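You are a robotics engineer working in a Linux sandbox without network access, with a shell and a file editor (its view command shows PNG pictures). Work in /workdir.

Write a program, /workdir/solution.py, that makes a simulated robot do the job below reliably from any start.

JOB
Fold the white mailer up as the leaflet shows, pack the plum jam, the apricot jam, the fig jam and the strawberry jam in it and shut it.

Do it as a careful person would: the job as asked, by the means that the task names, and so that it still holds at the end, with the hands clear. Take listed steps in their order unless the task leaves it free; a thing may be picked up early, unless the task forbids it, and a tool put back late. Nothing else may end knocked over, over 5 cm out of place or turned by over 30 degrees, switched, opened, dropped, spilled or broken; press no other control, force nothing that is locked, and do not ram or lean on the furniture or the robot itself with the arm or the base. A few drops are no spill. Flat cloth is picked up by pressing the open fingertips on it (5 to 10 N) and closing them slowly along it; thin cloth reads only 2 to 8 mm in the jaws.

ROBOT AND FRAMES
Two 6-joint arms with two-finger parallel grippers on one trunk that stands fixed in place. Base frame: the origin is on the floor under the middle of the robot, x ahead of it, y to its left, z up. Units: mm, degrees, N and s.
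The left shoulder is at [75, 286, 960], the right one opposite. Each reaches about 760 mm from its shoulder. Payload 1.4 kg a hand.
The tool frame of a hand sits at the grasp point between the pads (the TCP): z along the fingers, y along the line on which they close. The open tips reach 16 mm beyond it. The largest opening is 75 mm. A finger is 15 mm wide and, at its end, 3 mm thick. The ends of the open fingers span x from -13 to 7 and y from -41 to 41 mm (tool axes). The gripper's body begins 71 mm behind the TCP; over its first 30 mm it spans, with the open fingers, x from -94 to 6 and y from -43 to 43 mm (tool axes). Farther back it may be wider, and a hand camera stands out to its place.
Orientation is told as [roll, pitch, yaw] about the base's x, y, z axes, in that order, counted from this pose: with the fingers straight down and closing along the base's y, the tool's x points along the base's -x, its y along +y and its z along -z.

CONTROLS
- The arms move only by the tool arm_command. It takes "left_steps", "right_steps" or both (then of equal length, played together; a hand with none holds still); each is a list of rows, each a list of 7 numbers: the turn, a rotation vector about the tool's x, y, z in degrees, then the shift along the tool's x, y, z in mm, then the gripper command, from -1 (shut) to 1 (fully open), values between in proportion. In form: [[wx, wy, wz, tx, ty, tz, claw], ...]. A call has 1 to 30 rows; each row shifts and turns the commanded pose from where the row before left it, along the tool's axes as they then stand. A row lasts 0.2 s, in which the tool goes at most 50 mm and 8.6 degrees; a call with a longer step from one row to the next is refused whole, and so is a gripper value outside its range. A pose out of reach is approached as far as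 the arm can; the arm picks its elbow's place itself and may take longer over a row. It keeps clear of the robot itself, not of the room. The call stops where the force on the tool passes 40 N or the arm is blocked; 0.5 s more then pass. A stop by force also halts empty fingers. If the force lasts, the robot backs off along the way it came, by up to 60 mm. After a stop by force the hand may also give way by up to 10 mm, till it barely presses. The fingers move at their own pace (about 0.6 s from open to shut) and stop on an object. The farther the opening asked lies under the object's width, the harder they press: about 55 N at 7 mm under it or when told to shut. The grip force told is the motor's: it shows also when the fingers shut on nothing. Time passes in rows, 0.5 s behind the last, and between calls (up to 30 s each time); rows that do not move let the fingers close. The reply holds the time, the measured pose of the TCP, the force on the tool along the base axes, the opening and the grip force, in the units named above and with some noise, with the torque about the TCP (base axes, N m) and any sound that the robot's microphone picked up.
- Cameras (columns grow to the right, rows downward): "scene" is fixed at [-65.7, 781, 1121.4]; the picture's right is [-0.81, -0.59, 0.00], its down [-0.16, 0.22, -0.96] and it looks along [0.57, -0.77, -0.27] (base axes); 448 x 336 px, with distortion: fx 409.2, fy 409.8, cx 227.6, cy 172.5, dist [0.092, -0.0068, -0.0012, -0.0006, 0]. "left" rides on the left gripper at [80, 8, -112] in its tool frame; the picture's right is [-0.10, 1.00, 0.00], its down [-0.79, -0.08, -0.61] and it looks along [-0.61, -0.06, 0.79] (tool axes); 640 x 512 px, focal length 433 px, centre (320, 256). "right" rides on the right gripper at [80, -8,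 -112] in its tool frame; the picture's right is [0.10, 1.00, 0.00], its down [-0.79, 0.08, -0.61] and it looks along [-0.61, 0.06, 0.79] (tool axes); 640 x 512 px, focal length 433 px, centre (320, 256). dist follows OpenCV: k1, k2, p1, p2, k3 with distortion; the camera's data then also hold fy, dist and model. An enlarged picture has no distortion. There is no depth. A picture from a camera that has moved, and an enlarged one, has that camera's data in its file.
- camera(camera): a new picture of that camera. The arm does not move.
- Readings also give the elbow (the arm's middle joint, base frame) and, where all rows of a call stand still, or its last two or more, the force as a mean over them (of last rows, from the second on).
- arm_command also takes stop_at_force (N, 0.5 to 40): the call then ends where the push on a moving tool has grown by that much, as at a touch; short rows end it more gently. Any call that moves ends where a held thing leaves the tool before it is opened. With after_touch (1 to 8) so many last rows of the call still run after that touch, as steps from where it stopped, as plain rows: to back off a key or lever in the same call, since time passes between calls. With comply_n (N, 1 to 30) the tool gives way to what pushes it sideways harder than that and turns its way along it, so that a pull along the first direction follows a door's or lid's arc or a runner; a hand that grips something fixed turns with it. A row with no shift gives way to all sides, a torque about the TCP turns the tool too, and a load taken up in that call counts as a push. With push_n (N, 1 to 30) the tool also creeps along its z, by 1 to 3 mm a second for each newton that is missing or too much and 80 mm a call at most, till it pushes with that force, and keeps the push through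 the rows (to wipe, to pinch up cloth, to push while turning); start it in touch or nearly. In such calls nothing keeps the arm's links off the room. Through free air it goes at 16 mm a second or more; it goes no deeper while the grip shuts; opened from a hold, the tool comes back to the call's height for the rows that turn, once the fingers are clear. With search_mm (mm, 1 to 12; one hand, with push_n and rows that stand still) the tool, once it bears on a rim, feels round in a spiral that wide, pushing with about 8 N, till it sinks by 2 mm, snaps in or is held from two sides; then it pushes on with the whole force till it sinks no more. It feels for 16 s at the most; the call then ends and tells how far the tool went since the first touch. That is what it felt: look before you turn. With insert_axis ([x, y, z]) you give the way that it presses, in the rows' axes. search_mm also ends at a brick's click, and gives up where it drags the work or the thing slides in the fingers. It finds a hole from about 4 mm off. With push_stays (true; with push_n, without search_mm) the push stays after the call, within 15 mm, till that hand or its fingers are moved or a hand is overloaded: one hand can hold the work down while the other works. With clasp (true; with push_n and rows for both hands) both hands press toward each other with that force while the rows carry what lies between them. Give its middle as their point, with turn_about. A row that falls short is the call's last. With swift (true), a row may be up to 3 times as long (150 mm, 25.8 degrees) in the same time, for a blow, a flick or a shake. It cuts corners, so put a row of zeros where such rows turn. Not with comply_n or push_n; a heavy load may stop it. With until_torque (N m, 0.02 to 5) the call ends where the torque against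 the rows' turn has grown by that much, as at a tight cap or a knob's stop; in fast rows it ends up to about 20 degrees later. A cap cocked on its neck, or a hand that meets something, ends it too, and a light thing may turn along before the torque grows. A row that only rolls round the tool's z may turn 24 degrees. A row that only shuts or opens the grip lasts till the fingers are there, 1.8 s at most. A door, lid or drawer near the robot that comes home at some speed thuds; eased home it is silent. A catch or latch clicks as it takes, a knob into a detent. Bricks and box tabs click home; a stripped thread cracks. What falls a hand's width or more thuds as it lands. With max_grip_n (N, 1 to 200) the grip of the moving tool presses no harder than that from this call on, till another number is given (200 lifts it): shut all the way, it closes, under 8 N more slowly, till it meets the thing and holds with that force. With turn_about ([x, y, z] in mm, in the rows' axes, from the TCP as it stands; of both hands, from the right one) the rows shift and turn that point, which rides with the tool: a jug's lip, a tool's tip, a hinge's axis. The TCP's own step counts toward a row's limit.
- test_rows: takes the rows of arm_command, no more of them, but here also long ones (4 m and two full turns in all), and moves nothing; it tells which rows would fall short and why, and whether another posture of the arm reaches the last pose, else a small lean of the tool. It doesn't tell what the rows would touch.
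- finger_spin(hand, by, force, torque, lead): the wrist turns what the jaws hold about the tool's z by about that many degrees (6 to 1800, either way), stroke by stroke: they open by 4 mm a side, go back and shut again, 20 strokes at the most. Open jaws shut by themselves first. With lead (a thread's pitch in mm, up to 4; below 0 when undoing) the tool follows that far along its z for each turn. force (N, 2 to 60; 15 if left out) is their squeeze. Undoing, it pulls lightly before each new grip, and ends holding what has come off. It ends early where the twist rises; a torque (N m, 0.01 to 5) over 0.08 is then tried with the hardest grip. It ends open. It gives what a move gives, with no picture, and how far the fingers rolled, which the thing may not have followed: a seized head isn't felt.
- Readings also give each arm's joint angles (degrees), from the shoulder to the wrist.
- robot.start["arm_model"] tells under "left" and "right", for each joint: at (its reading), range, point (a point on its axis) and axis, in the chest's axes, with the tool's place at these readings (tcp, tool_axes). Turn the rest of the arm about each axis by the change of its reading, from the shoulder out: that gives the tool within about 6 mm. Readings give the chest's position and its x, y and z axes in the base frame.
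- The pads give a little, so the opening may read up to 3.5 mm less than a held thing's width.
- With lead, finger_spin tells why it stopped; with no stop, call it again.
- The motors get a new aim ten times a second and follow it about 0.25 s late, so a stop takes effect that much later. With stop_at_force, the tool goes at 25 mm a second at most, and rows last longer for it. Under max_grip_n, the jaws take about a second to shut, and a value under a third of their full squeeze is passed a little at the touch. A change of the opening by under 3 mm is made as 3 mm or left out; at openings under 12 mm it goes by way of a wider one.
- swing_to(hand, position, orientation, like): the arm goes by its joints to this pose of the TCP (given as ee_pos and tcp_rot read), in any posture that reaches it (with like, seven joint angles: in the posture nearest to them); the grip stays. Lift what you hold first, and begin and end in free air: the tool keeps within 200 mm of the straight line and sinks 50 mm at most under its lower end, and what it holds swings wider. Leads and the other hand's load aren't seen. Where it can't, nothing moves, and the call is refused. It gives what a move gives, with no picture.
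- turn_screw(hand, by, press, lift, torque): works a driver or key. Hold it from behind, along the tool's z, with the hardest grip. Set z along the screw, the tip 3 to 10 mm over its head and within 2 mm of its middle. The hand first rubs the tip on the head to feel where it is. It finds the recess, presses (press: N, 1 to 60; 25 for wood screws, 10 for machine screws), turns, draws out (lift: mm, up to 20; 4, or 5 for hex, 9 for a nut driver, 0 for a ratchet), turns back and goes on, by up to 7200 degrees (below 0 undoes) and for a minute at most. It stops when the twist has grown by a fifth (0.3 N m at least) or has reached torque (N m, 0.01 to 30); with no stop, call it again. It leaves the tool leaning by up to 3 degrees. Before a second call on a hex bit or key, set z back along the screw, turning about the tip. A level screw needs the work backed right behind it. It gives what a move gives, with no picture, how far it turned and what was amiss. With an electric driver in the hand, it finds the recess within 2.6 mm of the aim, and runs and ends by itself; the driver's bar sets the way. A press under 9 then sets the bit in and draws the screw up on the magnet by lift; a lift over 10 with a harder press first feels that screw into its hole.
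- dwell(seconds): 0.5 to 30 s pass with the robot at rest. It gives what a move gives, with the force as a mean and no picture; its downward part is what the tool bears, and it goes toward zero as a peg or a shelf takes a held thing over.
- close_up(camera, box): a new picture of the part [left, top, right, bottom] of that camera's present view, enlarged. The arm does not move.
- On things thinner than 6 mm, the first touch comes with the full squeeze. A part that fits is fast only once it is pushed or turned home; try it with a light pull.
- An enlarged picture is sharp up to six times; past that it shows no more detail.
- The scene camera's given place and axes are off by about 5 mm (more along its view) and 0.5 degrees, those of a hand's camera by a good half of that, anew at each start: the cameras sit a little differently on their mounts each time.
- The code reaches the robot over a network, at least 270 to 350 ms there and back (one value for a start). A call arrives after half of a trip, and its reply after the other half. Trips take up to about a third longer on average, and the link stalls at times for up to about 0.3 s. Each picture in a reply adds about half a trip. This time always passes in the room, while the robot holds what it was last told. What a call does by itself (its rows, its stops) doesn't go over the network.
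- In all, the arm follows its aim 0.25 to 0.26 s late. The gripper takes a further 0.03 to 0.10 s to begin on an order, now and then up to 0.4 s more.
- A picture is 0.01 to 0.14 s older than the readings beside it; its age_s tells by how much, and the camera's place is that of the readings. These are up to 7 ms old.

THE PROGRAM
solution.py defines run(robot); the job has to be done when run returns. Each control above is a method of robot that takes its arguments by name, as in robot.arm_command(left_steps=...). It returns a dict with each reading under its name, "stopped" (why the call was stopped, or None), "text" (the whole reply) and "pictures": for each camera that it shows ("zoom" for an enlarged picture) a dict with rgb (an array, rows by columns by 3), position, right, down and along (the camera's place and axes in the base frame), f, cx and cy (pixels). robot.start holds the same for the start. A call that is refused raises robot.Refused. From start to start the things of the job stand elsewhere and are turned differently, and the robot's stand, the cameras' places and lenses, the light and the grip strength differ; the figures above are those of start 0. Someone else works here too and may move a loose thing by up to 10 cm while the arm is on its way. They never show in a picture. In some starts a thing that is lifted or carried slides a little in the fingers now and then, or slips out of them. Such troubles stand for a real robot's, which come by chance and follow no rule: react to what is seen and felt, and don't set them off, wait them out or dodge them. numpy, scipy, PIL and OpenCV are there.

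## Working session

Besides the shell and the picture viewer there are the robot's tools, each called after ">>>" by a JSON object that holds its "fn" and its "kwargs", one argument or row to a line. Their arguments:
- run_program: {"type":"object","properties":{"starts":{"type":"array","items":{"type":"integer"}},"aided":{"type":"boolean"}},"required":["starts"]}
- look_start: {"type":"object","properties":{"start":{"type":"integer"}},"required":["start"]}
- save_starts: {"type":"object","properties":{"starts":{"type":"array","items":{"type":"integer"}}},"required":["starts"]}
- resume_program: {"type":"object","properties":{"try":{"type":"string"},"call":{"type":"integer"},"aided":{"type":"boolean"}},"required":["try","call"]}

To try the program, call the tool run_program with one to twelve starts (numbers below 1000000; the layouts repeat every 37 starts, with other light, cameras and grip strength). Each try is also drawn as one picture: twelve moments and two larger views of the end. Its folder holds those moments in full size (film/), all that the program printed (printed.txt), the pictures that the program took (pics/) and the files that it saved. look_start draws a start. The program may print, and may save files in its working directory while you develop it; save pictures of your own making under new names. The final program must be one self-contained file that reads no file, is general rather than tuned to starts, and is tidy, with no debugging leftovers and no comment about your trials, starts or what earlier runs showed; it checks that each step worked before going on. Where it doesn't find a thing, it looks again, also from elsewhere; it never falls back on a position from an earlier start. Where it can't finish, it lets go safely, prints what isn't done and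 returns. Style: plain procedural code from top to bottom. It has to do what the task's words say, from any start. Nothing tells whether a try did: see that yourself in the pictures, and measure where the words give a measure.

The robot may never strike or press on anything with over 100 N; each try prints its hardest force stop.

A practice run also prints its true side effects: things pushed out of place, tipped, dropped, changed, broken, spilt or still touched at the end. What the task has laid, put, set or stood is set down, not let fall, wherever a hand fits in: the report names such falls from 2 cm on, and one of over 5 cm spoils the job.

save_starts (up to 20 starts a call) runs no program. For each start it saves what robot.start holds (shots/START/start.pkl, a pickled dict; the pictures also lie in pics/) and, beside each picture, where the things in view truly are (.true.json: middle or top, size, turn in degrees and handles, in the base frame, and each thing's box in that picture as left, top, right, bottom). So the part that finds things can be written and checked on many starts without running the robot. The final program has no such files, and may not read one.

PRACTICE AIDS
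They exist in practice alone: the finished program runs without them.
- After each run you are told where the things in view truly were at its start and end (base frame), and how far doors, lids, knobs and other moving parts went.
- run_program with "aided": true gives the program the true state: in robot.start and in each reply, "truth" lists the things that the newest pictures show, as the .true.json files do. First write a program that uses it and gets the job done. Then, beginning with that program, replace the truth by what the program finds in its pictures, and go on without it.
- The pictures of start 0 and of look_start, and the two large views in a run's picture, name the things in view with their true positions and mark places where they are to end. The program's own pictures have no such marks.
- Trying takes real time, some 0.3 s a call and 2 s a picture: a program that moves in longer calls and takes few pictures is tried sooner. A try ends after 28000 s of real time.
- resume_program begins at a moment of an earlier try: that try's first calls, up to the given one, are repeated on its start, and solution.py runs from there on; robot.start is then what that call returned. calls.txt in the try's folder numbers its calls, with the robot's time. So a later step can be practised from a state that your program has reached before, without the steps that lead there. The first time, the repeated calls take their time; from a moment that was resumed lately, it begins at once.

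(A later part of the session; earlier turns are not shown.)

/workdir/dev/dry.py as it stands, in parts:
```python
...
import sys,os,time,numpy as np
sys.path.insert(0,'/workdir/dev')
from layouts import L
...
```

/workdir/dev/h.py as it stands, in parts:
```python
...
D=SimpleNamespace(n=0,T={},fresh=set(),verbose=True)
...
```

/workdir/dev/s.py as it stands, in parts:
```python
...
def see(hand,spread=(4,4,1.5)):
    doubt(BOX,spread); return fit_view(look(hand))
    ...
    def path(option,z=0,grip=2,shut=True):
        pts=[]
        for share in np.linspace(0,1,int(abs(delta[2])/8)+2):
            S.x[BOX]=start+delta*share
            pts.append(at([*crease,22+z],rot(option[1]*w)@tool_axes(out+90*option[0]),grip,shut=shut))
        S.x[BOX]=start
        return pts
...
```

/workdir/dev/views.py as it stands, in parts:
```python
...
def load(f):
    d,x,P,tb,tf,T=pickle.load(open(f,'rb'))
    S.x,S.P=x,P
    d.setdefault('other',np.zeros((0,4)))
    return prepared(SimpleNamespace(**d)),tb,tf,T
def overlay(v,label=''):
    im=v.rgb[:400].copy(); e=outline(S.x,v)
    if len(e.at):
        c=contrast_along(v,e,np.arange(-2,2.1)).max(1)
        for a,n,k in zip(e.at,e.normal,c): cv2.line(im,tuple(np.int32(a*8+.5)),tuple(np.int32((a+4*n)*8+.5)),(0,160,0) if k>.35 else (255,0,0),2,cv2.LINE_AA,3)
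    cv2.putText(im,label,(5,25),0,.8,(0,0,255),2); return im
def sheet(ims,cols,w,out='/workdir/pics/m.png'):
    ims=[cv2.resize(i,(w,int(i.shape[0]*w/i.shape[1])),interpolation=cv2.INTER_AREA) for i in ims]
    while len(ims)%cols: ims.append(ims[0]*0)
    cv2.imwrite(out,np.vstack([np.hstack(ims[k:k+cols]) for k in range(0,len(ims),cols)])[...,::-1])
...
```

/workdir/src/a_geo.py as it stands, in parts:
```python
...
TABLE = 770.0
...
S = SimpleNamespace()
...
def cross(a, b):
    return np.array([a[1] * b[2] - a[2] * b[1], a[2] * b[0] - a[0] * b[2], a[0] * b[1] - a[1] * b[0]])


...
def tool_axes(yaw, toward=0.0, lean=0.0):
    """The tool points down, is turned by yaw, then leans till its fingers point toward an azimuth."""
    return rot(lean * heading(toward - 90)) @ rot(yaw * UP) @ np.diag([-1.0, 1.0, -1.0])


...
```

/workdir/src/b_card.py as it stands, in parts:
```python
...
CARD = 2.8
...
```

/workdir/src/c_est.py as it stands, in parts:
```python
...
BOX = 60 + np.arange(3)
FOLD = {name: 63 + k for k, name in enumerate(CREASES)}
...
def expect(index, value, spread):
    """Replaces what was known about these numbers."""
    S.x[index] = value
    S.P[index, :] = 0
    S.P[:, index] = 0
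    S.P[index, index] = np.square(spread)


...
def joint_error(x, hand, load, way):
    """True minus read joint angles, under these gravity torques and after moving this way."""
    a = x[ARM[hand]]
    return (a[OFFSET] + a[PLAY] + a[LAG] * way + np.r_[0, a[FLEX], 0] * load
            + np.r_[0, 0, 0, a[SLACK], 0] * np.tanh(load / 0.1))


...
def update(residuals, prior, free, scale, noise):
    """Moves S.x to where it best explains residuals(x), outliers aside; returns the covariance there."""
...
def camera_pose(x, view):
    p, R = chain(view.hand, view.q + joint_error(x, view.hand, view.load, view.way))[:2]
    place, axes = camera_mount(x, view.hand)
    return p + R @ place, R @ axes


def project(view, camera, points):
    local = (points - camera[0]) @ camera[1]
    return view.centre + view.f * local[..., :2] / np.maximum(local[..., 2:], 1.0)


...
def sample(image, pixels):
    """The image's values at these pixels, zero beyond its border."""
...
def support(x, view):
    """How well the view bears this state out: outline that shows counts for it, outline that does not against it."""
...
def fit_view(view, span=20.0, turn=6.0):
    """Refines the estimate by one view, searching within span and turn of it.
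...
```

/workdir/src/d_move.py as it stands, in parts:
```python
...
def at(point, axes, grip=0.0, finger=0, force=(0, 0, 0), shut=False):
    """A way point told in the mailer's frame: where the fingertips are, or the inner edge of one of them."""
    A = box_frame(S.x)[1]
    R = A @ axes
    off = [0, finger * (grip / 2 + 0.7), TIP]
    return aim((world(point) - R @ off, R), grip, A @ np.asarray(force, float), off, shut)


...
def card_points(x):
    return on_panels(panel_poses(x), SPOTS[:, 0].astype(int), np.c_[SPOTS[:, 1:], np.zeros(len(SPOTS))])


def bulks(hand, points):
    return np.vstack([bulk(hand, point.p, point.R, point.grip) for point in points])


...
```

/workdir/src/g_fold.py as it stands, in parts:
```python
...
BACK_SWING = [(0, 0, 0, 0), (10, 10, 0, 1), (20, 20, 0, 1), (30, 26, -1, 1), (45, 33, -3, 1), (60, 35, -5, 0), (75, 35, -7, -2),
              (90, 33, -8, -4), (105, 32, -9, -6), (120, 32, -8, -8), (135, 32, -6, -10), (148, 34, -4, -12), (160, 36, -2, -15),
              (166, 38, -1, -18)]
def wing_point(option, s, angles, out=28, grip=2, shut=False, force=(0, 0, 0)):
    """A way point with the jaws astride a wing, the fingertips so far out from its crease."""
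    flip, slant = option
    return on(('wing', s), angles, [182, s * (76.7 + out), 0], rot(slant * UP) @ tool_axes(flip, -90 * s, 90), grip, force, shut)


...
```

View /workdir/pics/m.png

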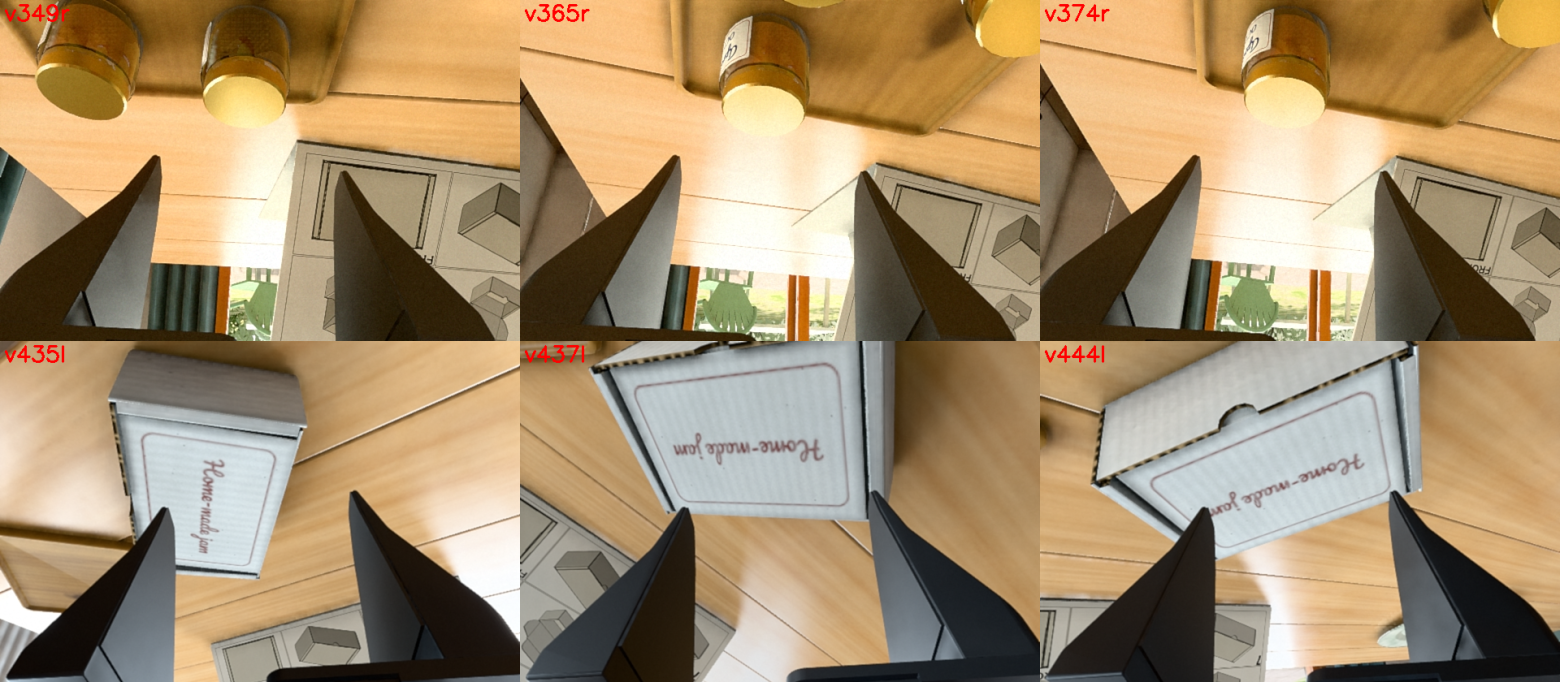

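```bash
cd /workdir && sed -n '/== 419/,/fit 437/p' runs/078_start35/log.txt | cut -c1-200; echo; sed -n '/fit 193/,/== 207/p' runs/078_start0/log.txt | cut -c1-230; echo;  sed -n '/== 287/,/heard/p' runs/078_start35/log.txt | cut -c1-140; sed -n '/== 232/,/heard/p' runs/078_start35/log.txt | cut -c1-140
```

```text
== 419 t1096 shut_lid 0 [416. 105.  48.]
  fit 423 l [0.79]  moved [-4.  2.  1.] off [ 2.  9. -0.]
  . 424  l [116.  18. 102.] F [ 3. -2. -1.] g 75.0 0 wL=85 lid=-71 wR=90 tuck=73 B[421.  95.  49.]
  . 426  l [-35.  21. 120.] F [-3.  4.  9.] g 75.0 0 wL=88 lid=44 wR=90 tuck=71 B[424.  94.  49.]
  . 428  l [-24.  14. 109.] F [-1.  1.  2.] g 35.8 3 wL=88 lid=49 tuck=126 B[428.  84.  52.]
  . 429  l [-36.  18.  85.] F [-1. -1.  4.] g 42.3 2 wL=88 lid=67 tuck=115 B[427.  86.  52.]
  . 430  l [-74.  34.  60.] F [2. 1. 4.] g 74.8 0 wL=89 lid=90 tuck=90 B[426.  86.  52.]
  . 431  l [-73.  37.  52.] F [-2.  7. 24.] g 74.8 0 wL=89 lid=92 tuck=88 B[426.  86.  52.]
  fit 435 l [0.84]  moved [13. 11. -0.] off [-0.  5. -0.] lid=115~16/92 tuck=74~2/88WRONG
  fit 437 l [0.93]  moved [-1.  1.  2.] off [3. 5. 0.] lid=113~13/92 tuck=74~2/88WRONG

  fit 193 l [0.98]  moved [-5.  1. -0.] off [-7. 13.  1.] front=93~2/82WRONG feL=-32~4/-36 feR=-40~15/-36
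  . 194  l [182.  76.  28.] F [0. 0. 1.] g 40.3 0 feR=-36 front=82 tuck=78 feL=-36 wL=90 B[404. 149.  21.]
  . 195  l [182.  76.  28.] F [-2.  1.  3.] g 2.2 55 feR=-36 front=82 tuck=78 feL=-36 wL=90 B[404. 149.  21.]
  . 196  l [129.  96. 104.] F [ 7. -3. -4.] g 2.2 55 r [-30.   6.  -2.] F [-6. -3. 27.] g 69.9 0 feR=-36 back=48 front=82 lid=-12 tuck=78 feL=-36 wL=46 B[404. 149.  21.]
  . 197  l [ 80.  99. 115.] F [ 7.  6. 16.] g 2.2 55 r [-28.   5.  -1.] F [-8. -4. 24.] g 69.9 0 feR=-36 back=88 front=82 lid=-47 tuck=78 feL=-36 wL=45 B[405. 150.  21.]
   !! 198 stopped in row 7 (left hand): the arm was blocked; the commanded pose is now the measured one
   !! UPSET 198 the arm was stopped in ['fold_up', 'until', 'raise_back_wall', 'drive']
== 198 t572 recover [397. 162.  22.]
  fit 207 l [0.55, 0.38, 0.32]  moved [ 2. -1.  2.] off [-8. 11.  2.] front=94~2/81WRONG back=37~2/36 lid=-19~2/-19 feL=-32~4/-36 beL=-38~15/1 wL=69~1/70 feR=-40~15/-36 beR=3~2/1?
== 207 t597 raise_back_wall 1 [396. 162.  23.]

== 287 t813 latch left [385. 197.   5.]
  . 288  l [43. 74. 32.] F [-8.  2. 12.] g 18.5 31 feL=89 oL=89 tL=95 iL=67 beL=89 B[394. 184.   2.]
  . 289 jaws l [43. 74. 32.] F [-8.  2. 14.] g 17.9 50 feL=89 oL=89 tL=93 iL=70 beL=89 B[395. 184.   2.]
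  . 290 jaws l [44. 74. 32.] F [-6.  1. 10.] g 17.9 31 feL=89 oL=89 tL=92 iL=71 beL=89 B[395. 184.   2.]
  . 291 jaws l [44. 74. 32.] F [-7.  3.  9.] g 17.4 50 feL=89 oL=89 tL=91 iL=73 beL=89 B[395. 184.   2.]
  . 292  l [47. 74. 31.] F [-14.   1.  22.] g 16.2 50 feL=89 oL=89 tL=85 iL=81 beL=89 B[398. 183.   1.]
  . 293  l [47. 73. 30.] F [-12.   1.  22.] g 15.1 45 feL=89 oL=89 tL=81 iL=87 beL=89 B[398. 183.   1.]
  . 294  l [45. 74. 29.] F [ 0. -1. 13.] g 14.6 28 feL=89 oL=89 tL=79 iL=90 beL=89 B[398. 183.   1.]
  . 295  l [45. 75. 25.] F [-16.   0.  29.] g 14.6 29 feL=89 oL=89 tL=79 iL=90 beL=89 B[399. 184.   0.]
  . 296 jaws l [46. 75. 24.] F [-3. -2. 17.] g 15.7 13 feL=89 oL=89 tL=78 iL=91 beL=89 B[399. 184.   0.]
  . 297  l [47. 75. 28.] F [-0. -1.  1.] g 15.4 12 feL=89 oL=89 tL=78 iL=92 beL=90 B[396. 186.   1.]
  . 298 jaws l [47. 79. 29.] F [-1. -1.  2.] g 8.7 39 feL=90 oL=90 tL=70 iL=110 beL=90 B[396. 185.   1.]
  . 299 jaws l [47. 79. 29.] F [-1. -0. -1.] g 13.7 0 feL=90 oL=90 tL=70 iL=109 beL=90 B[396. 185.   2.]
  . 300 jaws l [47. 78. 29.] F [-1. -1.  1.] g 10.6 0 feL=90 oL=90 tL=69 iL=109 beL=90 B[396. 185.   2.]
  . 301  l [44. 79. 19.] F [-4. -0. 10.] g 10.6 0 feL=90 oL=90 tL=69 iL=109 beL=90 B[396. 186.   2.]
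  . 302  l [45. 78. 19.] F [-2. -2.  9.] g 10.4 0 feL=90 oL=90 tL=70 iL=109 beL=90 B[396. 186.   2.]
  . 303  l [42. 79. 19.] F [ 5. -1.  9.] g 10.4 0 feL=90 oL=90 tL=70 iL=109 beL=90 B[394. 187.   2.]
  . 304  l [38. 80. 12.] F [-10.   3.  28.] g 10.9 1 feL=90 oL=90 tL=70 iL=109 beL=90 B[394. 187.   2.]
  . 305  l [36. 80. 14.] F [ 5. -1. 14.] g 10.4 0 feL=90 oL=90 tL=70 iL=109 beL=90 B[394. 187.   2.]
  . 306  l [37. 80. 10.] F [-10.   2.  35.] g 10.9 1 feL=90 oL=90 tL=70 iL=109 beL=90 B[394. 187.   2.]
  . 307 jaws l [37. 79. 10.] F [-6. -1. 28.] g 13.7 0 feL=90 oL=90 tL=70 iL=108 beL=90 B[394. 187.   2.]
  . 308  l [29. 80. 23.] F [ 1.  0. -1.] g 14.0 0 feL=90 oL=90 tL=70 iL=109 beL=90 B[390. 189.   3.]
  . 309 jaws l [30. 81. 24.] F [ 2. -0. -2.] g 9.0 20 feL=90 oL=90 tL=70 iL=110 beL=90 B[390. 188.   3.]
  . 310 jaws l [29. 82. 24.] F [1. 0. 1.] g 13.7 0 feL=90 oL=90 tL=70 iL=108 beL=90 B[390. 188.   3.]
  . 311 jaws l [29. 82. 24.] F [-0.  0.  1.] g 13.2 0 feL=90 oL=90 tL=76 iL=103 beL=90 B[390. 188.   3.]
   !! 312 heard: click, click
== 232 t673 latch right [384. 192.   4.]
  . 233  r [ 33. -80.  25.] F [ 2.  3. -1.] g 12.6 1 feR=90 iR=121 tR=53 oR=90 feL=-33 back=81 beR=90 beL=-38 B[384. 189.   4.]
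  . 234 jaws r [ 34. -81.  24.] F [0. 0. 1.] g 10.1 5 front=87 feR=90 iR=121 tR=56 oR=90 feL=-33 beR=90 beL=-38 B[384. 188.   4.]
  . 235  r [ 34. -82.  20.] F [-1.  1.  5.] g 9.8 3 front=87 feR=90 iR=120 tR=58 oR=90 feL=-33 beR=90 beL=-38 B[384. 188.   4.]
  . 236  r [ 33. -83.  17.] F [ 0.  2. 13.] g 9.8 3 front=87 feR=90 iR=119 tR=59 oR=90 feL=-33 beR=90 beL=-38 B[384. 188.   4.]
  . 241  r [ 32. -83.  16.] F [ 2.  4. 14.] g 9.5 0 front=87 feR=90 iR=115 tR=65 oR=90 feL=-33 beR=90 beL=-38 B[384. 188.   4.]
  . 242  r [ 32. -85.  12.] F [-3.  1. 20.] g 9.5 2 front=87 feR=90 iR=110 tR=70 oR=90 feL=-33 beR=90 beL=-38 B[384. 188.   4.]
  . 243  r [ 28. -85.  10.] F [ 3.  4. 20.] g 9.5 1 front=87 feR=90 iR=107 tR=73 oR=90 feL=-33 beR=90 beL=-38 B[384. 188.   4.]
   !! 244 heard: click, click
```

```bash
cd /workdir && sed -n '196,199p' runs/078_start0/calls.txt | cut -c1-400; sed -n '/fit 213/,/== 228/p' runs/078_start0/log.txt | cut -c1-170; sed -n '/== 123/,/== 138/p' runs/078_start35/log.txt | cut -c1-130;  sed -n '/== 85 /,/== 99/p' runs/078_start0/log.txt | cut -c1-150
```

```text
196 566.3 s arm_command
197 568.9 s arm_command
198 571.6 s arm_command
199 572.9 s arm_command
== 123 t352 lift_flap l 14 [1, 0] front 0 [354. 183.  61.]
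  . 124  l [-93. -28.  67.] F [ 0. -3. -0.] g 75.0 0 iR=20 B[352. 173.  61.]
  fit 125 l [0.86]  moved [ 6.  2. -1.] off [-1.  5. -0.]
  . 126  l [-90. -28.  -1.] F [-4. -2. 17.] g 67.8 0 iR=20 B[352. 173.  61.]
  . 127  l [-87. -28.   7.] F [-2. -2. 11.] g 63.0 7 front=14 iR=20 B[352. 173.  61.]
  . 128  l [-56. -34.   1.] F [-2.  2.  5.] g 0.0 26 iR=20 B[355. 174.  61.]
  . 130  l [-97. -27.  74.] F [-0. -1.  0.] g 75.0 0 iR=20 B[355. 178.  61.]
  fit 131 l [0.95]  moved [-5. -1. -0.] off [-2.  5. -1.] front=6~2/0
== 131 t378 lift_flap l 11 [1, 0] front 1 [353. 183.  60.]
  . 132  l [-93. -26.  69.] F [0. 2. 0.] g 75.0 0 iR=20 B[355. 178.  61.]
  fit 133 l [0.96]  moved [ 0. -1.  0.] off [-2.  5. -1.]
  . 134  l [-92. -29.  -2.] F [ 0. -2. 20.] g 68.9 0 iR=20 B[355. 178.  61.]
  . 135  l [-90. -29.   6.] F [-3. -1.  9.] g 60.2 8 front=13 iR=20 B[354. 176.  61.]
  . 136  l [-76. -29.  23.] F [-3. -0. 16.] g 59.1 9 front=56 iR=20 B[354. 176.  61.]
  . 137  l [-101.  -29.   75.] F [-0.  1. -1.] g 75.0 0 front=27 iR=20 B[355. 176.  60.]
  fit 138 l [0.94]  moved [ 2.  0. -1.] off [-4.  5.  0.] front=30~1/27
== 138 t400 fold_flap l 14 [1, 0] front [351. 181.  60.]
== 85 t232 fold_flap l 10 [1, 10] wR [351. 233.   4.]
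  . 86  l [180. -92.  70.] F [ 4. -2. -0.] g 74.7 0 wR=24 wL=90 B[360. 223.   3.]
  fit 87 l [0.95]  moved [-1.  4. -2.] off [-8.  5.  2.]
  . 89  l [178. -69.  16.] F [-1. -3. 18.] g 44.0 9 wR=79 wL=90 B[356. 231.   5.]
  . 91  l [181. -54.  -0.] F [-3. -0. 16.] g 6.7 0 wR=147 wL=90 B[359. 224.   4.]
  . 92  l [188. -93.  90.] F [-3.  0. -1.] g 74.7 0 wR=79 wL=90 B[360. 224.   4.]
  fit 93 l [0.19, 0.49, 0.38]  moved [-44.   8.  -1.] off [34. -6.  3.] wR=81~1/79
== 93 t257 drag [365 195  12] [394. 218.   7.]
  . 94  l [187.  77.  85.] F [ 3.  0. -0.] g 43.7 0 wR=79 wL=90 B[360. 224.   4.]
  fit 96 l [0.0, 1.0]  moved [ 42. -14.   0.] off [-12.   9.   2.]
   !! UPSET 96 the mailer has been moved in ['raise_flap', 'until', 'stroke', 'placed_for', 'drag', 'approach']
== 96 t263 recover [348. 233.   6.]
  fit 99 l [0.95]  moved [ 5.  1. -0.] off [-17.   7.   2.]
== 99 t272 press_flap l 13 [1, 10] wR [343. 231.   6.]
```

```bash
cd /workdir && cat > /tmp/e.py <<'E'
import sys; sys.path.insert(0,'/workdir/dev')
from views import *
ims=[]
for f,x in (('35/v025',286),('2/v025',286),('0/v025',236),('0/v093',0)):
    run,n=f.split('/'); c=sorted(glob.glob(f'/workdir/runs/078_start{run}/v*.pkl')); 
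    g=[k for k in c if os.path.basename(k)[:4]<=n and pickle.load(open(k,'rb'))[0]['hand']=='left'][-1]
    v,tb,tf,T=load(g); im=v.rgb[:420].copy()
    if x:
        P=project(v,camera_pose(S.x,v),np.array([[x,y,TABLE] for y in range(0,600,10)]))
        for p in P: cv2.circle(im,np.int32(p).tolist(),2,(255,0,0),-1)
    else: im=np.vstack([overlay(v),np.zeros((20,640,3),np.uint8)])
    cv2.putText(im,g[-18:],(5,25),0,.7,(0,0,255),2); ims.append(im)
sheet(ims,2,640)
E
python3 /tmp/e.py
```

```text
(no output)
```

View /workdir/pics/m.png

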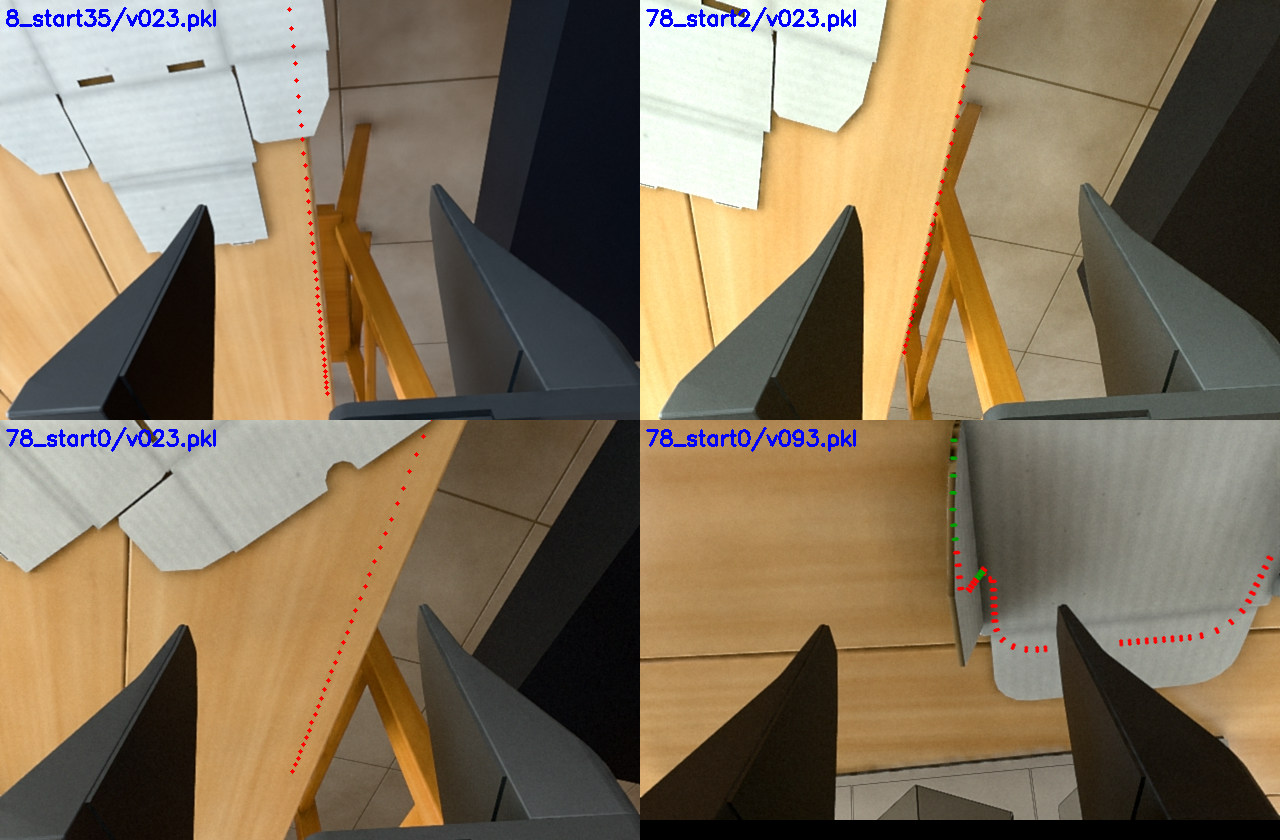

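```bash
cd /workdir && cat > /tmp/e.py <<'E'
import sys,json; sys.path.insert(0,'/workdir/dev')
from views import *
np.set_printoptions(precision=1,suppress=True,linewidth=200)
for run in ('078_start0','078_start35','078_start2'):
    V=sorted(glob.glob(f'/workdir/runs/{run}/v*.pkl')); J=sorted(glob.glob(f'/workdir/runs/{run}/pics/*t.json'))[2:]
    for f,j in zip(V,J):
        v,tb,tf,T=load(f); d=json.load(open(j)); d=d.get('camera',d) if isinstance(d.get('camera'),dict) else d
        z=np.zeros_like(S.x); c=camera_pose(z,v); e=c[0]-d['position']; a=np.degrees(np.linalg.norm(np.cross(c[1][:,2],d['along'])))
        if np.linalg.norm(e)>2 or a>.4 or f.endswith(('093.pkl','087.pkl')): print(f[-22:],j[-14:],e,round(a,2),v.q,v.load,joint_error(S.x,v.hand,v.load,v.way))
E
python3 /tmp/e.py | head -20; sed -n 90,94p runs/078_start0/calls.txt
```

```text
ns/078_start0/v005.pkl /006_left.json [-0.4  2.  -0.3] 0.01 [15.9 15.7 92.4 71.8 89.6  0.4] [ 0.   6.7  4.7  0.   0.  -0. ] [0. 0. 0. 0. 0. 0.]
ns/078_start0/v007.pkl /009_left.json [-0.6  2.2 -0.4] 0.17 [  9.3  -0.7 130.2  32.3  88.3  75.4] [ 0.   4.5  4.6  0.4  0.  -0. ] [0.  1.  1.4 1.2 0.7 0. ]
ns/078_start0/v013.pkl /017_left.json [-0.3  2.  -0.3] 0.11 [ 15.3   4.  119.8  42.8  90.  -76.5] [0.  5.2 4.7 0.3 0.  0. ] [ 0.1 -0.5  2.7  1.6  0.2 -1.3]
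ns/078_start0/v019.pkl /024_left.json [-0.2  1.9 -0.4] 0.07 [13.7 33.8 84.7 67.7 89.9  1.9] [ 0.   8.6  4.4 -0.1  0.   0. ] [ 0.1 -0.4  2.2  1.9  0.2 -1.2]
ns/078_start0/v023.pkl /030_left.json [-0.5  2.1 -0.4] 0.11 [-18.7  -9.6 119.2  66.4  89.4  94.4] [ 0.   3.5  4.8  0.1  0.  -0. ] [ 0.2 -0.   1.5  2.4  0.3 -1. ]
ns/078_start0/v046.pkl /061_left.json [-0.8  2.1  0.2] 0.14 [  8.7  58.5  44.8  58.4  74.4 -27.5] [ 0.  11.5  5.1  0.4  0.1  0. ] [-1.6  0.1  1.5  2.5  0.3 -1. ]
ns/078_start0/v051.pkl /068_left.json [ 0.1  2.2 -0.1] 0.2 [  8.7  57.2  44.8  56.4  79.6 -29.7] [ 0.  11.5  5.2  0.5  0.1  0. ] [-1.4  0.1  1.5  2.6  0.2 -1. ]
ns/078_start0/v053.pkl /070_left.json [-0.7  1.9 -0.4] 0.06 [ 11.1  54.9  51.   53.2  79.  -28.3] [ 0.  11.3  5.1  0.4  0.1  0. ] [-1.5  0.1  1.6  2.5  0.2 -0.9]
ns/078_start0/v060.pkl /079_left.json [-0.5  2.  -0.3] 0.04 [ 13.4  54.1  47.5  57.9  82.  -25.5] [ 0.  11.2  5.1  0.4  0.1 -0. ] [-1.5  0.   1.5  2.7  0.1 -1. ]
ns/078_start0/v065.pkl /086_left.json [-0.1  2.3 -1.2] 0.23 [ 0.9 38.9 74.9 44.6 93.7 11.4] [ 0.   9.8  5.1  0.5 -0.   0. ] [-1.5  0.   1.5  2.6  0.1 -1. ]
ns/078_start0/v067.pkl /088_left.json [-0.5  1.9 -0.5] 0.08 [ 3.1 41.6 70.1 49.4 93.6 12.7] [ 0.  10.1  5.1  0.4 -0.   0. ] [-1.5  0.1  1.5  2.6  0.1 -1. ]
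ns/078_start0/v071.pkl /093_left.json [-0.   2.  -0.2] 0.04 [ 2.4 41.8 68.6 51.1 93.2 12.7] [ 0.  10.1  5.1  0.4 -0.  -0. ] [-1.4  0.   1.5  2.5  0.1 -0.9]
ns/078_start0/v073.pkl /095_left.json [-0.2  2.3 -0. ] 0.13 [ 23.8  53.2  54.3  49.4 108.2  30. ] [ 0.  11.2  5.2  0.5 -0.1  0. ] [-1.5  0.1  1.5  2.5  0.1 -1. ]
ns/078_start0/v080.pkl /104_left.json [-0.3  1.9 -0.5] 0.08 [ 1.3 54.3 46.9 68.8 91.  13. ] [ 0.  11.   4.9  0.2 -0.  -0. ] [-1.5  0.2  1.5  2.7  0.3 -1. ]
ns/078_start0/v085.pkl /110_left.json [-0.2  2.2 -0.3] 0.07 [-1.6 53.8 47.9 68.1 89.9  2. ] [ 0.  11.   4.9  0.2  0.   0. ] [-1.5  0.1  1.4  2.6  0.2 -1. ]
ns/078_start0/v087.pkl /112_left.json [-1.   1.8  0.8] 0.39 [18.3 62.9 34.8 70.9 94.5 21.3] [ 0.  11.6  4.9  0.2 -0.   0. ] [-1.6  0.1  1.4  2.6  0.2 -1. ]
ns/078_start0/v093.pkl /120_left.json [ 1.2  1.5 -0.5] 0.57 [17.8 64.3 27.1 74.8 93.  21.8] [ 0.  11.7  4.9  0.3 -0.  -0. ] [-1.6  0.3  1.3  2.6  0.1 -1. ]
ns/078_start0/v105.pkl /134_left.json [-0.3  2.2 -0.3] 0.1 [14.2 56.8 41.6 68.  93.  18.7] [ 0.  11.3  5.   0.3 -0.   0. ] [-1.5  0.2  1.3  2.5  0.1 -1. ]
ns/078_start0/v107.pkl /136_left.json [-0.4  2.  -0.3] 0.07 [-22.5  22.8 105.6  49.8  84.3 -17.3] [ 0.   7.2  4.3  0.   0.  -0. ] [-1.4  0.2  1.2  2.3  0.1 -1. ]
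ns/078_start0/v115.pkl /146_left.json [-0.4  2.  -0.3] 0.04 [39.1 43.6 71.5 65.3 94.  44.3] [ 0.   9.8  4.6 -0.  -0.  -0. ] [-1.5  0.3  1.2  2.3  0.1 -1. ]
90 249.4 s arm_command
91 252.0 s arm_command
92 256.7 s arm_command
93 257.1 s camera
94 261.9 s arm_commandTraceback (most recent call last):
  File "/tmp/e.py", line 9, in <module>
    if np.linalg.norm(e)>2 or a>.4 or f.endswith(('093.pkl','087.pkl')): print(f[-22:],j[-14:],e,round(a,2),v.q,v.load,joint_error(S.x,v.hand,v.load,v.way))
                                                                         ~~~~~^^^^^^^^^^^^^^^^^^^^^^^^^^^^^^^^^^^^^^^^^^^^^^^^^^^^^^^^^^^^^^^^^^^^^^^^^^^^^^
BrokenPipeError: [Errno 32] Broken pipe
```

```bash
cd /workdir && cat > /tmp/e.py <<'E'
import sys,json; sys.path.insert(0,'/workdir/dev')
from views import *
np.set_printoptions(precision=1,suppress=True,linewidth=200)
ims=[]
for n in (87,93,96):
    v,tb,tf,T=load(f'/workdir/runs/078_start0/v{n:03d}.pkl'); ims.append(overlay(v,str(n))); print(n,S.x[BOX],tb,v.way,camera_pose(S.x,v)[0],camera_pose(S.x,v)[1][:,2].round(2),v.f,v.centre,v.rgb.shape)
sheet(ims,3,520)
for n in (112,120): print(json.load(open(f'/workdir/runs/078_start0/pics/{n}_left.json')))
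E
python3 /tmp/e.py
```

```text
87 [351.  233.2   4.5] [360. 223.   3.] [ 1.  1. -1.  1.  1.  1.] [444.1 157.5 951.4] [ 0.7  0.  -0.7] 432.6 [319.5 255.5] (512, 640, 3)
93 [351.7 228.1   5. ] [360. 224.   4.] [ 1.  1. -1.  1.  1.  1.] [450.1 156.8 968.6] [ 0.7  0.  -0.7] 432.6 [319.5 255.5] (512, 640, 3)
96 [393.6 218.4   7.1] [360. 224.   4.] [-0.3 -1.   1.  -1.  -0.5 -0.8] [458.3 314.4 949.4] [ 0.8  0.1 -0.6] 432.6 [319.5 255.5] (512, 640, 3)
{'position': [445.3, 135.8, 953.8], 'right': [0.035, 0.9992, 0.0182], 'down': [0.6366, -0.0364, 0.7704], 'along': [0.7704, -0.0153, -0.6374], 'f': 432.6, 'cx': 320.0, 'cy': 256.0, 'age_s': 0.044}
{'position': [448.5, 135.5, 973.9], 'right': [0.0222, 0.9996, -0.0161], 'down': [0.6255, -0.0014, 0.7803], 'along': [0.7799, -0.0274, -0.6253], 'f': 432.6, 'cx': 320.0, 'cy': 256.0, 'age_s': 0.044}
```

View /workdir/pics/m.png

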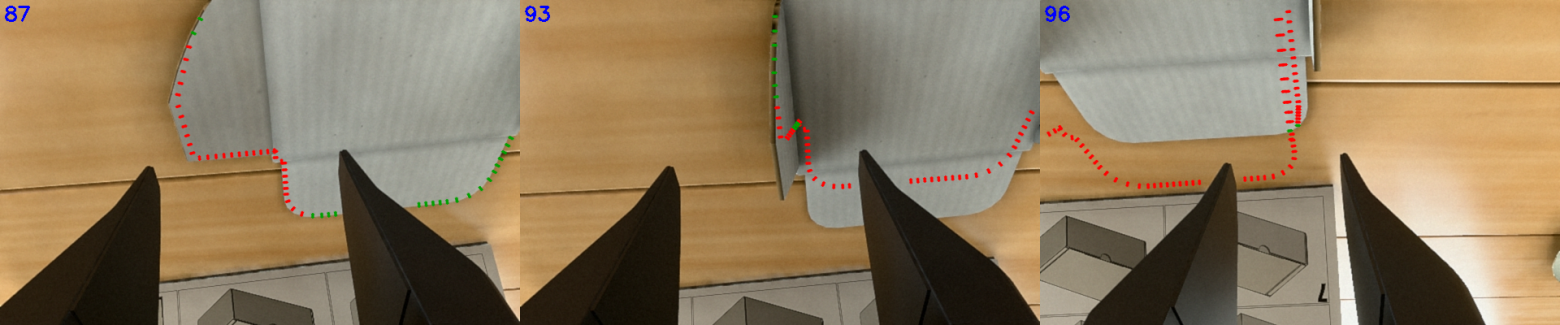

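```bash
cd /workdir && cat > /tmp/e.py <<'E'
import sys,json; sys.path.insert(0,'/workdir/dev')
from views import *
np.set_printoptions(precision=1,suppress=True,linewidth=200)
A=np.array([30,50,60,70,75,80,84,87,89,91,93])
print(A)
for f in ['35/v435','35/v437','35/v440','35/v442','35/v444','0/v449']:
    v,tb,tf,T=load(f'/workdir/runs/078_start{f}.pkl'); expect(FOLD['lid'],91,0); r=see(v) if 0 else fit_view(v)
    o=[]
    for a in A:
        x=S.x.copy(); x[FOLD['lid']]=a; o.append(support(x,v))
    print(f,round(r,2),np.array(o)-o[-2])
# table edge
for run,n in (('35',23),('2',23),('0',23)):
    v,tb,tf,T=load(f'/workdir/runs/078_start{run}/v{n:03d}.pkl'); fit_view(v)
    xs=np.arange(120.,420,2); x,y=np.meshgrid(xs,S.x[BOX[1]]+np.arange(-300.,400,4)); grid=np.dstack([x,y,np.full_like(x,TABLE)])
    px=project(v,camera_pose(S.x,v),grid); t=sample(v.tones,px); ok=(sample(v.clear,px)>.99)&(cdist(grid.reshape(-1,3),card_points(S.x)).min(1).reshape(x.shape)>12)
    d=np.minimum(np.abs((t[:,6:]-t[:,:-6])/[.4,.25]).max(2),1)*ok[:,6:]*ok[:,:-6]; n=(ok[:,6:]*ok[:,:-6]).sum(0)
    s=d.sum(0)/np.maximum(n,25); print(run,[(xs[3+k],round(s[k],2),n[k]) for k in range(1,len(s)-1) if s[k]>.35 and s[k]>=s[k-1] and s[k]>s[k+1]])
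# clearance
a,b=pickle.load(open('/workdir/runs/078_start0/cp_187.pkl','rb')); vars(S).update(a)
for slant in (5,10,15):
  for lean,spot in ((30,(-23,8)),(34,(-23,8)),(38,(-23,8)),(30,(-23,0)),(30,(-23,-8))):
    H=bulks('right',[at([*spot,CARD],tool_axes(0,0,lean),70)]); o=[]
    for back,slope,*_ in BACK_SWING[8:]:
        L=bulks('left',[wing_point((0,slant),1,{'back':back,'lid':slope-back,('wing',1):45})]); D=cdist(L[:,:3],H[:,:3])-L[:,3:]-H[:,3]; o.append(D.min()); k=np.unravel_index(D.argmin(),D.shape)
    print(slant,lean,spot,np.array(o),k)
E
python3 /tmp/e.py; grep -n "def back_wall" -A22 dev/s.py | cut -c1-220
```

```text
[30 50 60 70 75 80 84 87 89 91 93]
35/v435 0.8 [-20.4 -20.5 -23.5 -25.9 -26.3 -21.  -17.1  -7.2  -0.2   0.    1.4]
35/v437 0.93 [-61.3 -56.9 -53.5 -47.3 -42.7 -33.6 -24.3 -18.1  -9.8   0.   -0. ]
35/v440 0.88 [-18.7 -17.3 -25.  -26.7 -27.5 -25.6 -19.4 -11.2  -0.3   0.    0. ]
35/v442 0.47 [-25.8  -6.9  -7.6  -7.4  -4.1  -0.8  -4.2   5.8   6.4   0.    0.7]
35/v444 0.81 [-10.6 -27.8 -25.9 -24.4 -21.7 -18.8 -24.2  -7.2  -5.3   0.   14.2]
0/v449 0.93 [-26.8 -34.2 -30.2 -30.7 -31.6 -24.3  -1.7  -1.7  -1.4   0.   -0. ]
35 [(np.float64(128.0), np.float64(0.99), np.int64(39)), (np.float64(162.0), np.float64(1.0), np.int64(31)), (np.float64(222.0), np.float64(0.35), np.int64(86)), (np.float64(226.0), np.float64(0.37), np.int64(86)), (np.float64(242.0), np.float64(0.76), np.int64(86)), (np.float64(250.0), np.float64(0.87), np.int64(72)), (np.float64(254.0), np.float64(0.91), np.int64(70)), (np.float64(264.0), np.float64(0.84), np.int64(66)), (np.float64(282.0), np.float64(1.0), np.int64(64)), (np.float64(286.0), np.float64(0.99), np.int64(64))]
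2 [(np.float64(150.0), np.float64(0.54), np.int64(63)), (np.float64(160.0), np.float64(0.66), np.int64(66)), (np.float64(170.0), np.float64(0.42), np.int64(70)), (np.float64(216.0), np.float64(0.36), np.int64(88)), (np.float64(252.0), np.float64(0.54), np.int64(88)), (np.float64(260.0), np.float64(0.59), np.int64(88)), (np.float64(272.0), np.float64(0.82), np.int64(87)), (np.float64(288.0), np.float64(1.0), np.int64(86)), (np.float64(384.0), np.float64(0.36), np.int64(19))]
0 [(np.float64(150.0), np.float64(0.54), np.int64(65)), (np.float64(200.0), np.float64(0.61), np.int64(83)), (np.float64(204.0), np.float64(0.6), np.int64(86)), (np.float64(218.0), np.float64(1.0), np.int64(88)), (np.float64(278.0), np.float64(0.4), np.int64(72)), (np.float64(396.0), np.float64(0.76), np.int64(20)), (np.float64(406.0), np.float64(0.93), np.int64(26))]
5 30 (-23, 8) [83.1 72.4 61.6 52.  46.7 44.7] (np.int64(9), np.int64(7))
5 34 (-23, 8) [89.8 79.  66.6 56.8 51.3 48.6] (np.int64(9), np.int64(7))
5 38 (-23, 8) [96.  85.  71.8 61.9 55.8 52.7] (np.int64(9), np.int64(7))
5 30 (-23, 0) [88.1 78.  66.1 57.1 52.2 50.5] (np.int64(8), np.int64(7))
5 30 (-23, -8) [93.4 82.8 71.1 62.7 58.1 56.5] (np.int64(8), np.int64(7))
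10 30 (-23, 8) [82.2 72.1 61.2 51.7 46.5 44. ] (np.int64(9), np.int64(7))
10 34 (-23, 8) [87.9 77.8 66.3 56.5 50.5 47.8] (np.int64(9), np.int64(7))
10 38 (-23, 8) [94.  83.4 71.5 61.6 54.6 51.7] (np.int64(10), np.int64(7))
10 30 (-23, 0) [87.8 77.7 65.8 56.8 52.  50.3] (np.int64(8), np.int64(7))
10 30 (-23, -8) [93.1 82.5 70.8 62.4 57.9 56.3] (np.int64(8), np.int64(7))
15 30 (-23, 8) [80.3 71.3 60.9 51.4 45.6 43.3] (np.int64(9), np.int64(7))
15 34 (-23, 8) [85.9 76.2 65.5 55.8 49.6 47. ] (np.int64(9), np.int64(7))
15 38 (-23, 8) [88.4 81.5 69.6 59.5 52.9 50.3] (np.int64(10), np.int64(7))
15 30 (-23, 0) [86.6 77.4 65.4 56.5 51.7 49.9] (np.int64(9), np.int64(7))
15 30 (-23, -8) [92.9 82.1 70.5 62.1 57.7 56.2] (np.int64(8), np.int64(7))
117:def back_wall():
118-    W=('wing',1)
119-    def G(sl,b,e,w=45,r=28,g=2,shut=True,F=(0,0)): return on(W,{'back':b,'lid':e-b,W:w},[182,76.7+r,0],rot([0,0,sl])@tool_axes(0,-90,90),g,shut=shut,force=[F[0],0,F[1]])
120-    w0=fold(W)
121-    sl=10
122-    go('left',G(sl,0,0,w0,100,40,False)); see('left')
123-    hold('right',[(-23,8)],[S.aim['left']],22,70,options=[((l-30)/4,((-23,8),0,0,l)) for l in (30,34,38,42)])
124-    go_on(move(15,left=[G(sl,0,0,w0,28,40,False)]))
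125-    go_on(move(10,3,left=[G(sl,0,0,w0)])); st('grip','left')
126-    for P in ([(0,0,0,0),(10,10,0,1),(20,20,0,1),(30,26,-1,1),(45,33,-3,1),(60,35,-5,0)],[(75,35,-7,-2),(90,33,-8,-4),(105,32,-9,-6),(120,32,-8,-8)],[(135,32,-6,-10),(148,34,-4,-12),(160,36,-2,-15)],[(166,38,-1,-18)]
127-        go_on(move(12,left=[G(sl,b,e,F=F) for b,e,*F in P],right=[bear((-P[-1][2],0))])); st(P[-1],'left')
128-    S.robot.dwell(seconds=3); st('held','left')
129-    move(12,left=[G(sl,b,e) for b,e in [(150,36),(135,36),(120,32),(100,22)]]+[G(sl,86,11,68)],right=[bear((0,0))]); st('back','left')
130-    move(12,2,left=[G(sl,86,11,72,28,44,False),G(sl,86,11,72,28,44,False),G(sl,86,11,76,95,44,False)]); dry(back=86,lid=-68,beL=-37,beR=-37); sync(); st('off','left')
131-    unhold()
132-def ear_plan(hand,k):
133-    s=SIDE[hand]; wall='back' if k>0 else 'front'; name=(wall+' ear',int(s))
134-    def point(o,du,dv,g,low=0,F=(0,0),up=0):
135-        flip,yaw,roll,lean=o; z=33-21*low; u0=57.5+z*np.tan(np.radians(90-fold(wall)))
136-        return at([k*(u0+du),s*(84.8+dv),z+up],rot([0,12*k*low,0])@tool_axes(90*s*flip+yaw,-90*s+yaw,lean-(16 if flip>0 else 2)*low)@rot(roll*UP),g,int(k*s*flip),[k*F[0],s*F[1],0])
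137-    back=max(52*sin(-fold(name)),0)+14
138-    options=[(abs(y)/4+abs(r)/4+abs(l-44)/3,(f,y,r,l)) for f in (1,-1) for y in range(-15,16,5) for r in (-10,-5,0,5,10) for l in (36,40,44,48)]
139-    keys=lambda o:[point(o,back,60,15,1,up=50),point(o,back,26,15,1),point(o,-20,28,40,1),point(o,-33,2,54),point(o,-26,-22,44),point(o,-9,-22,10),point(o,-30,60,54,up=20)]
```

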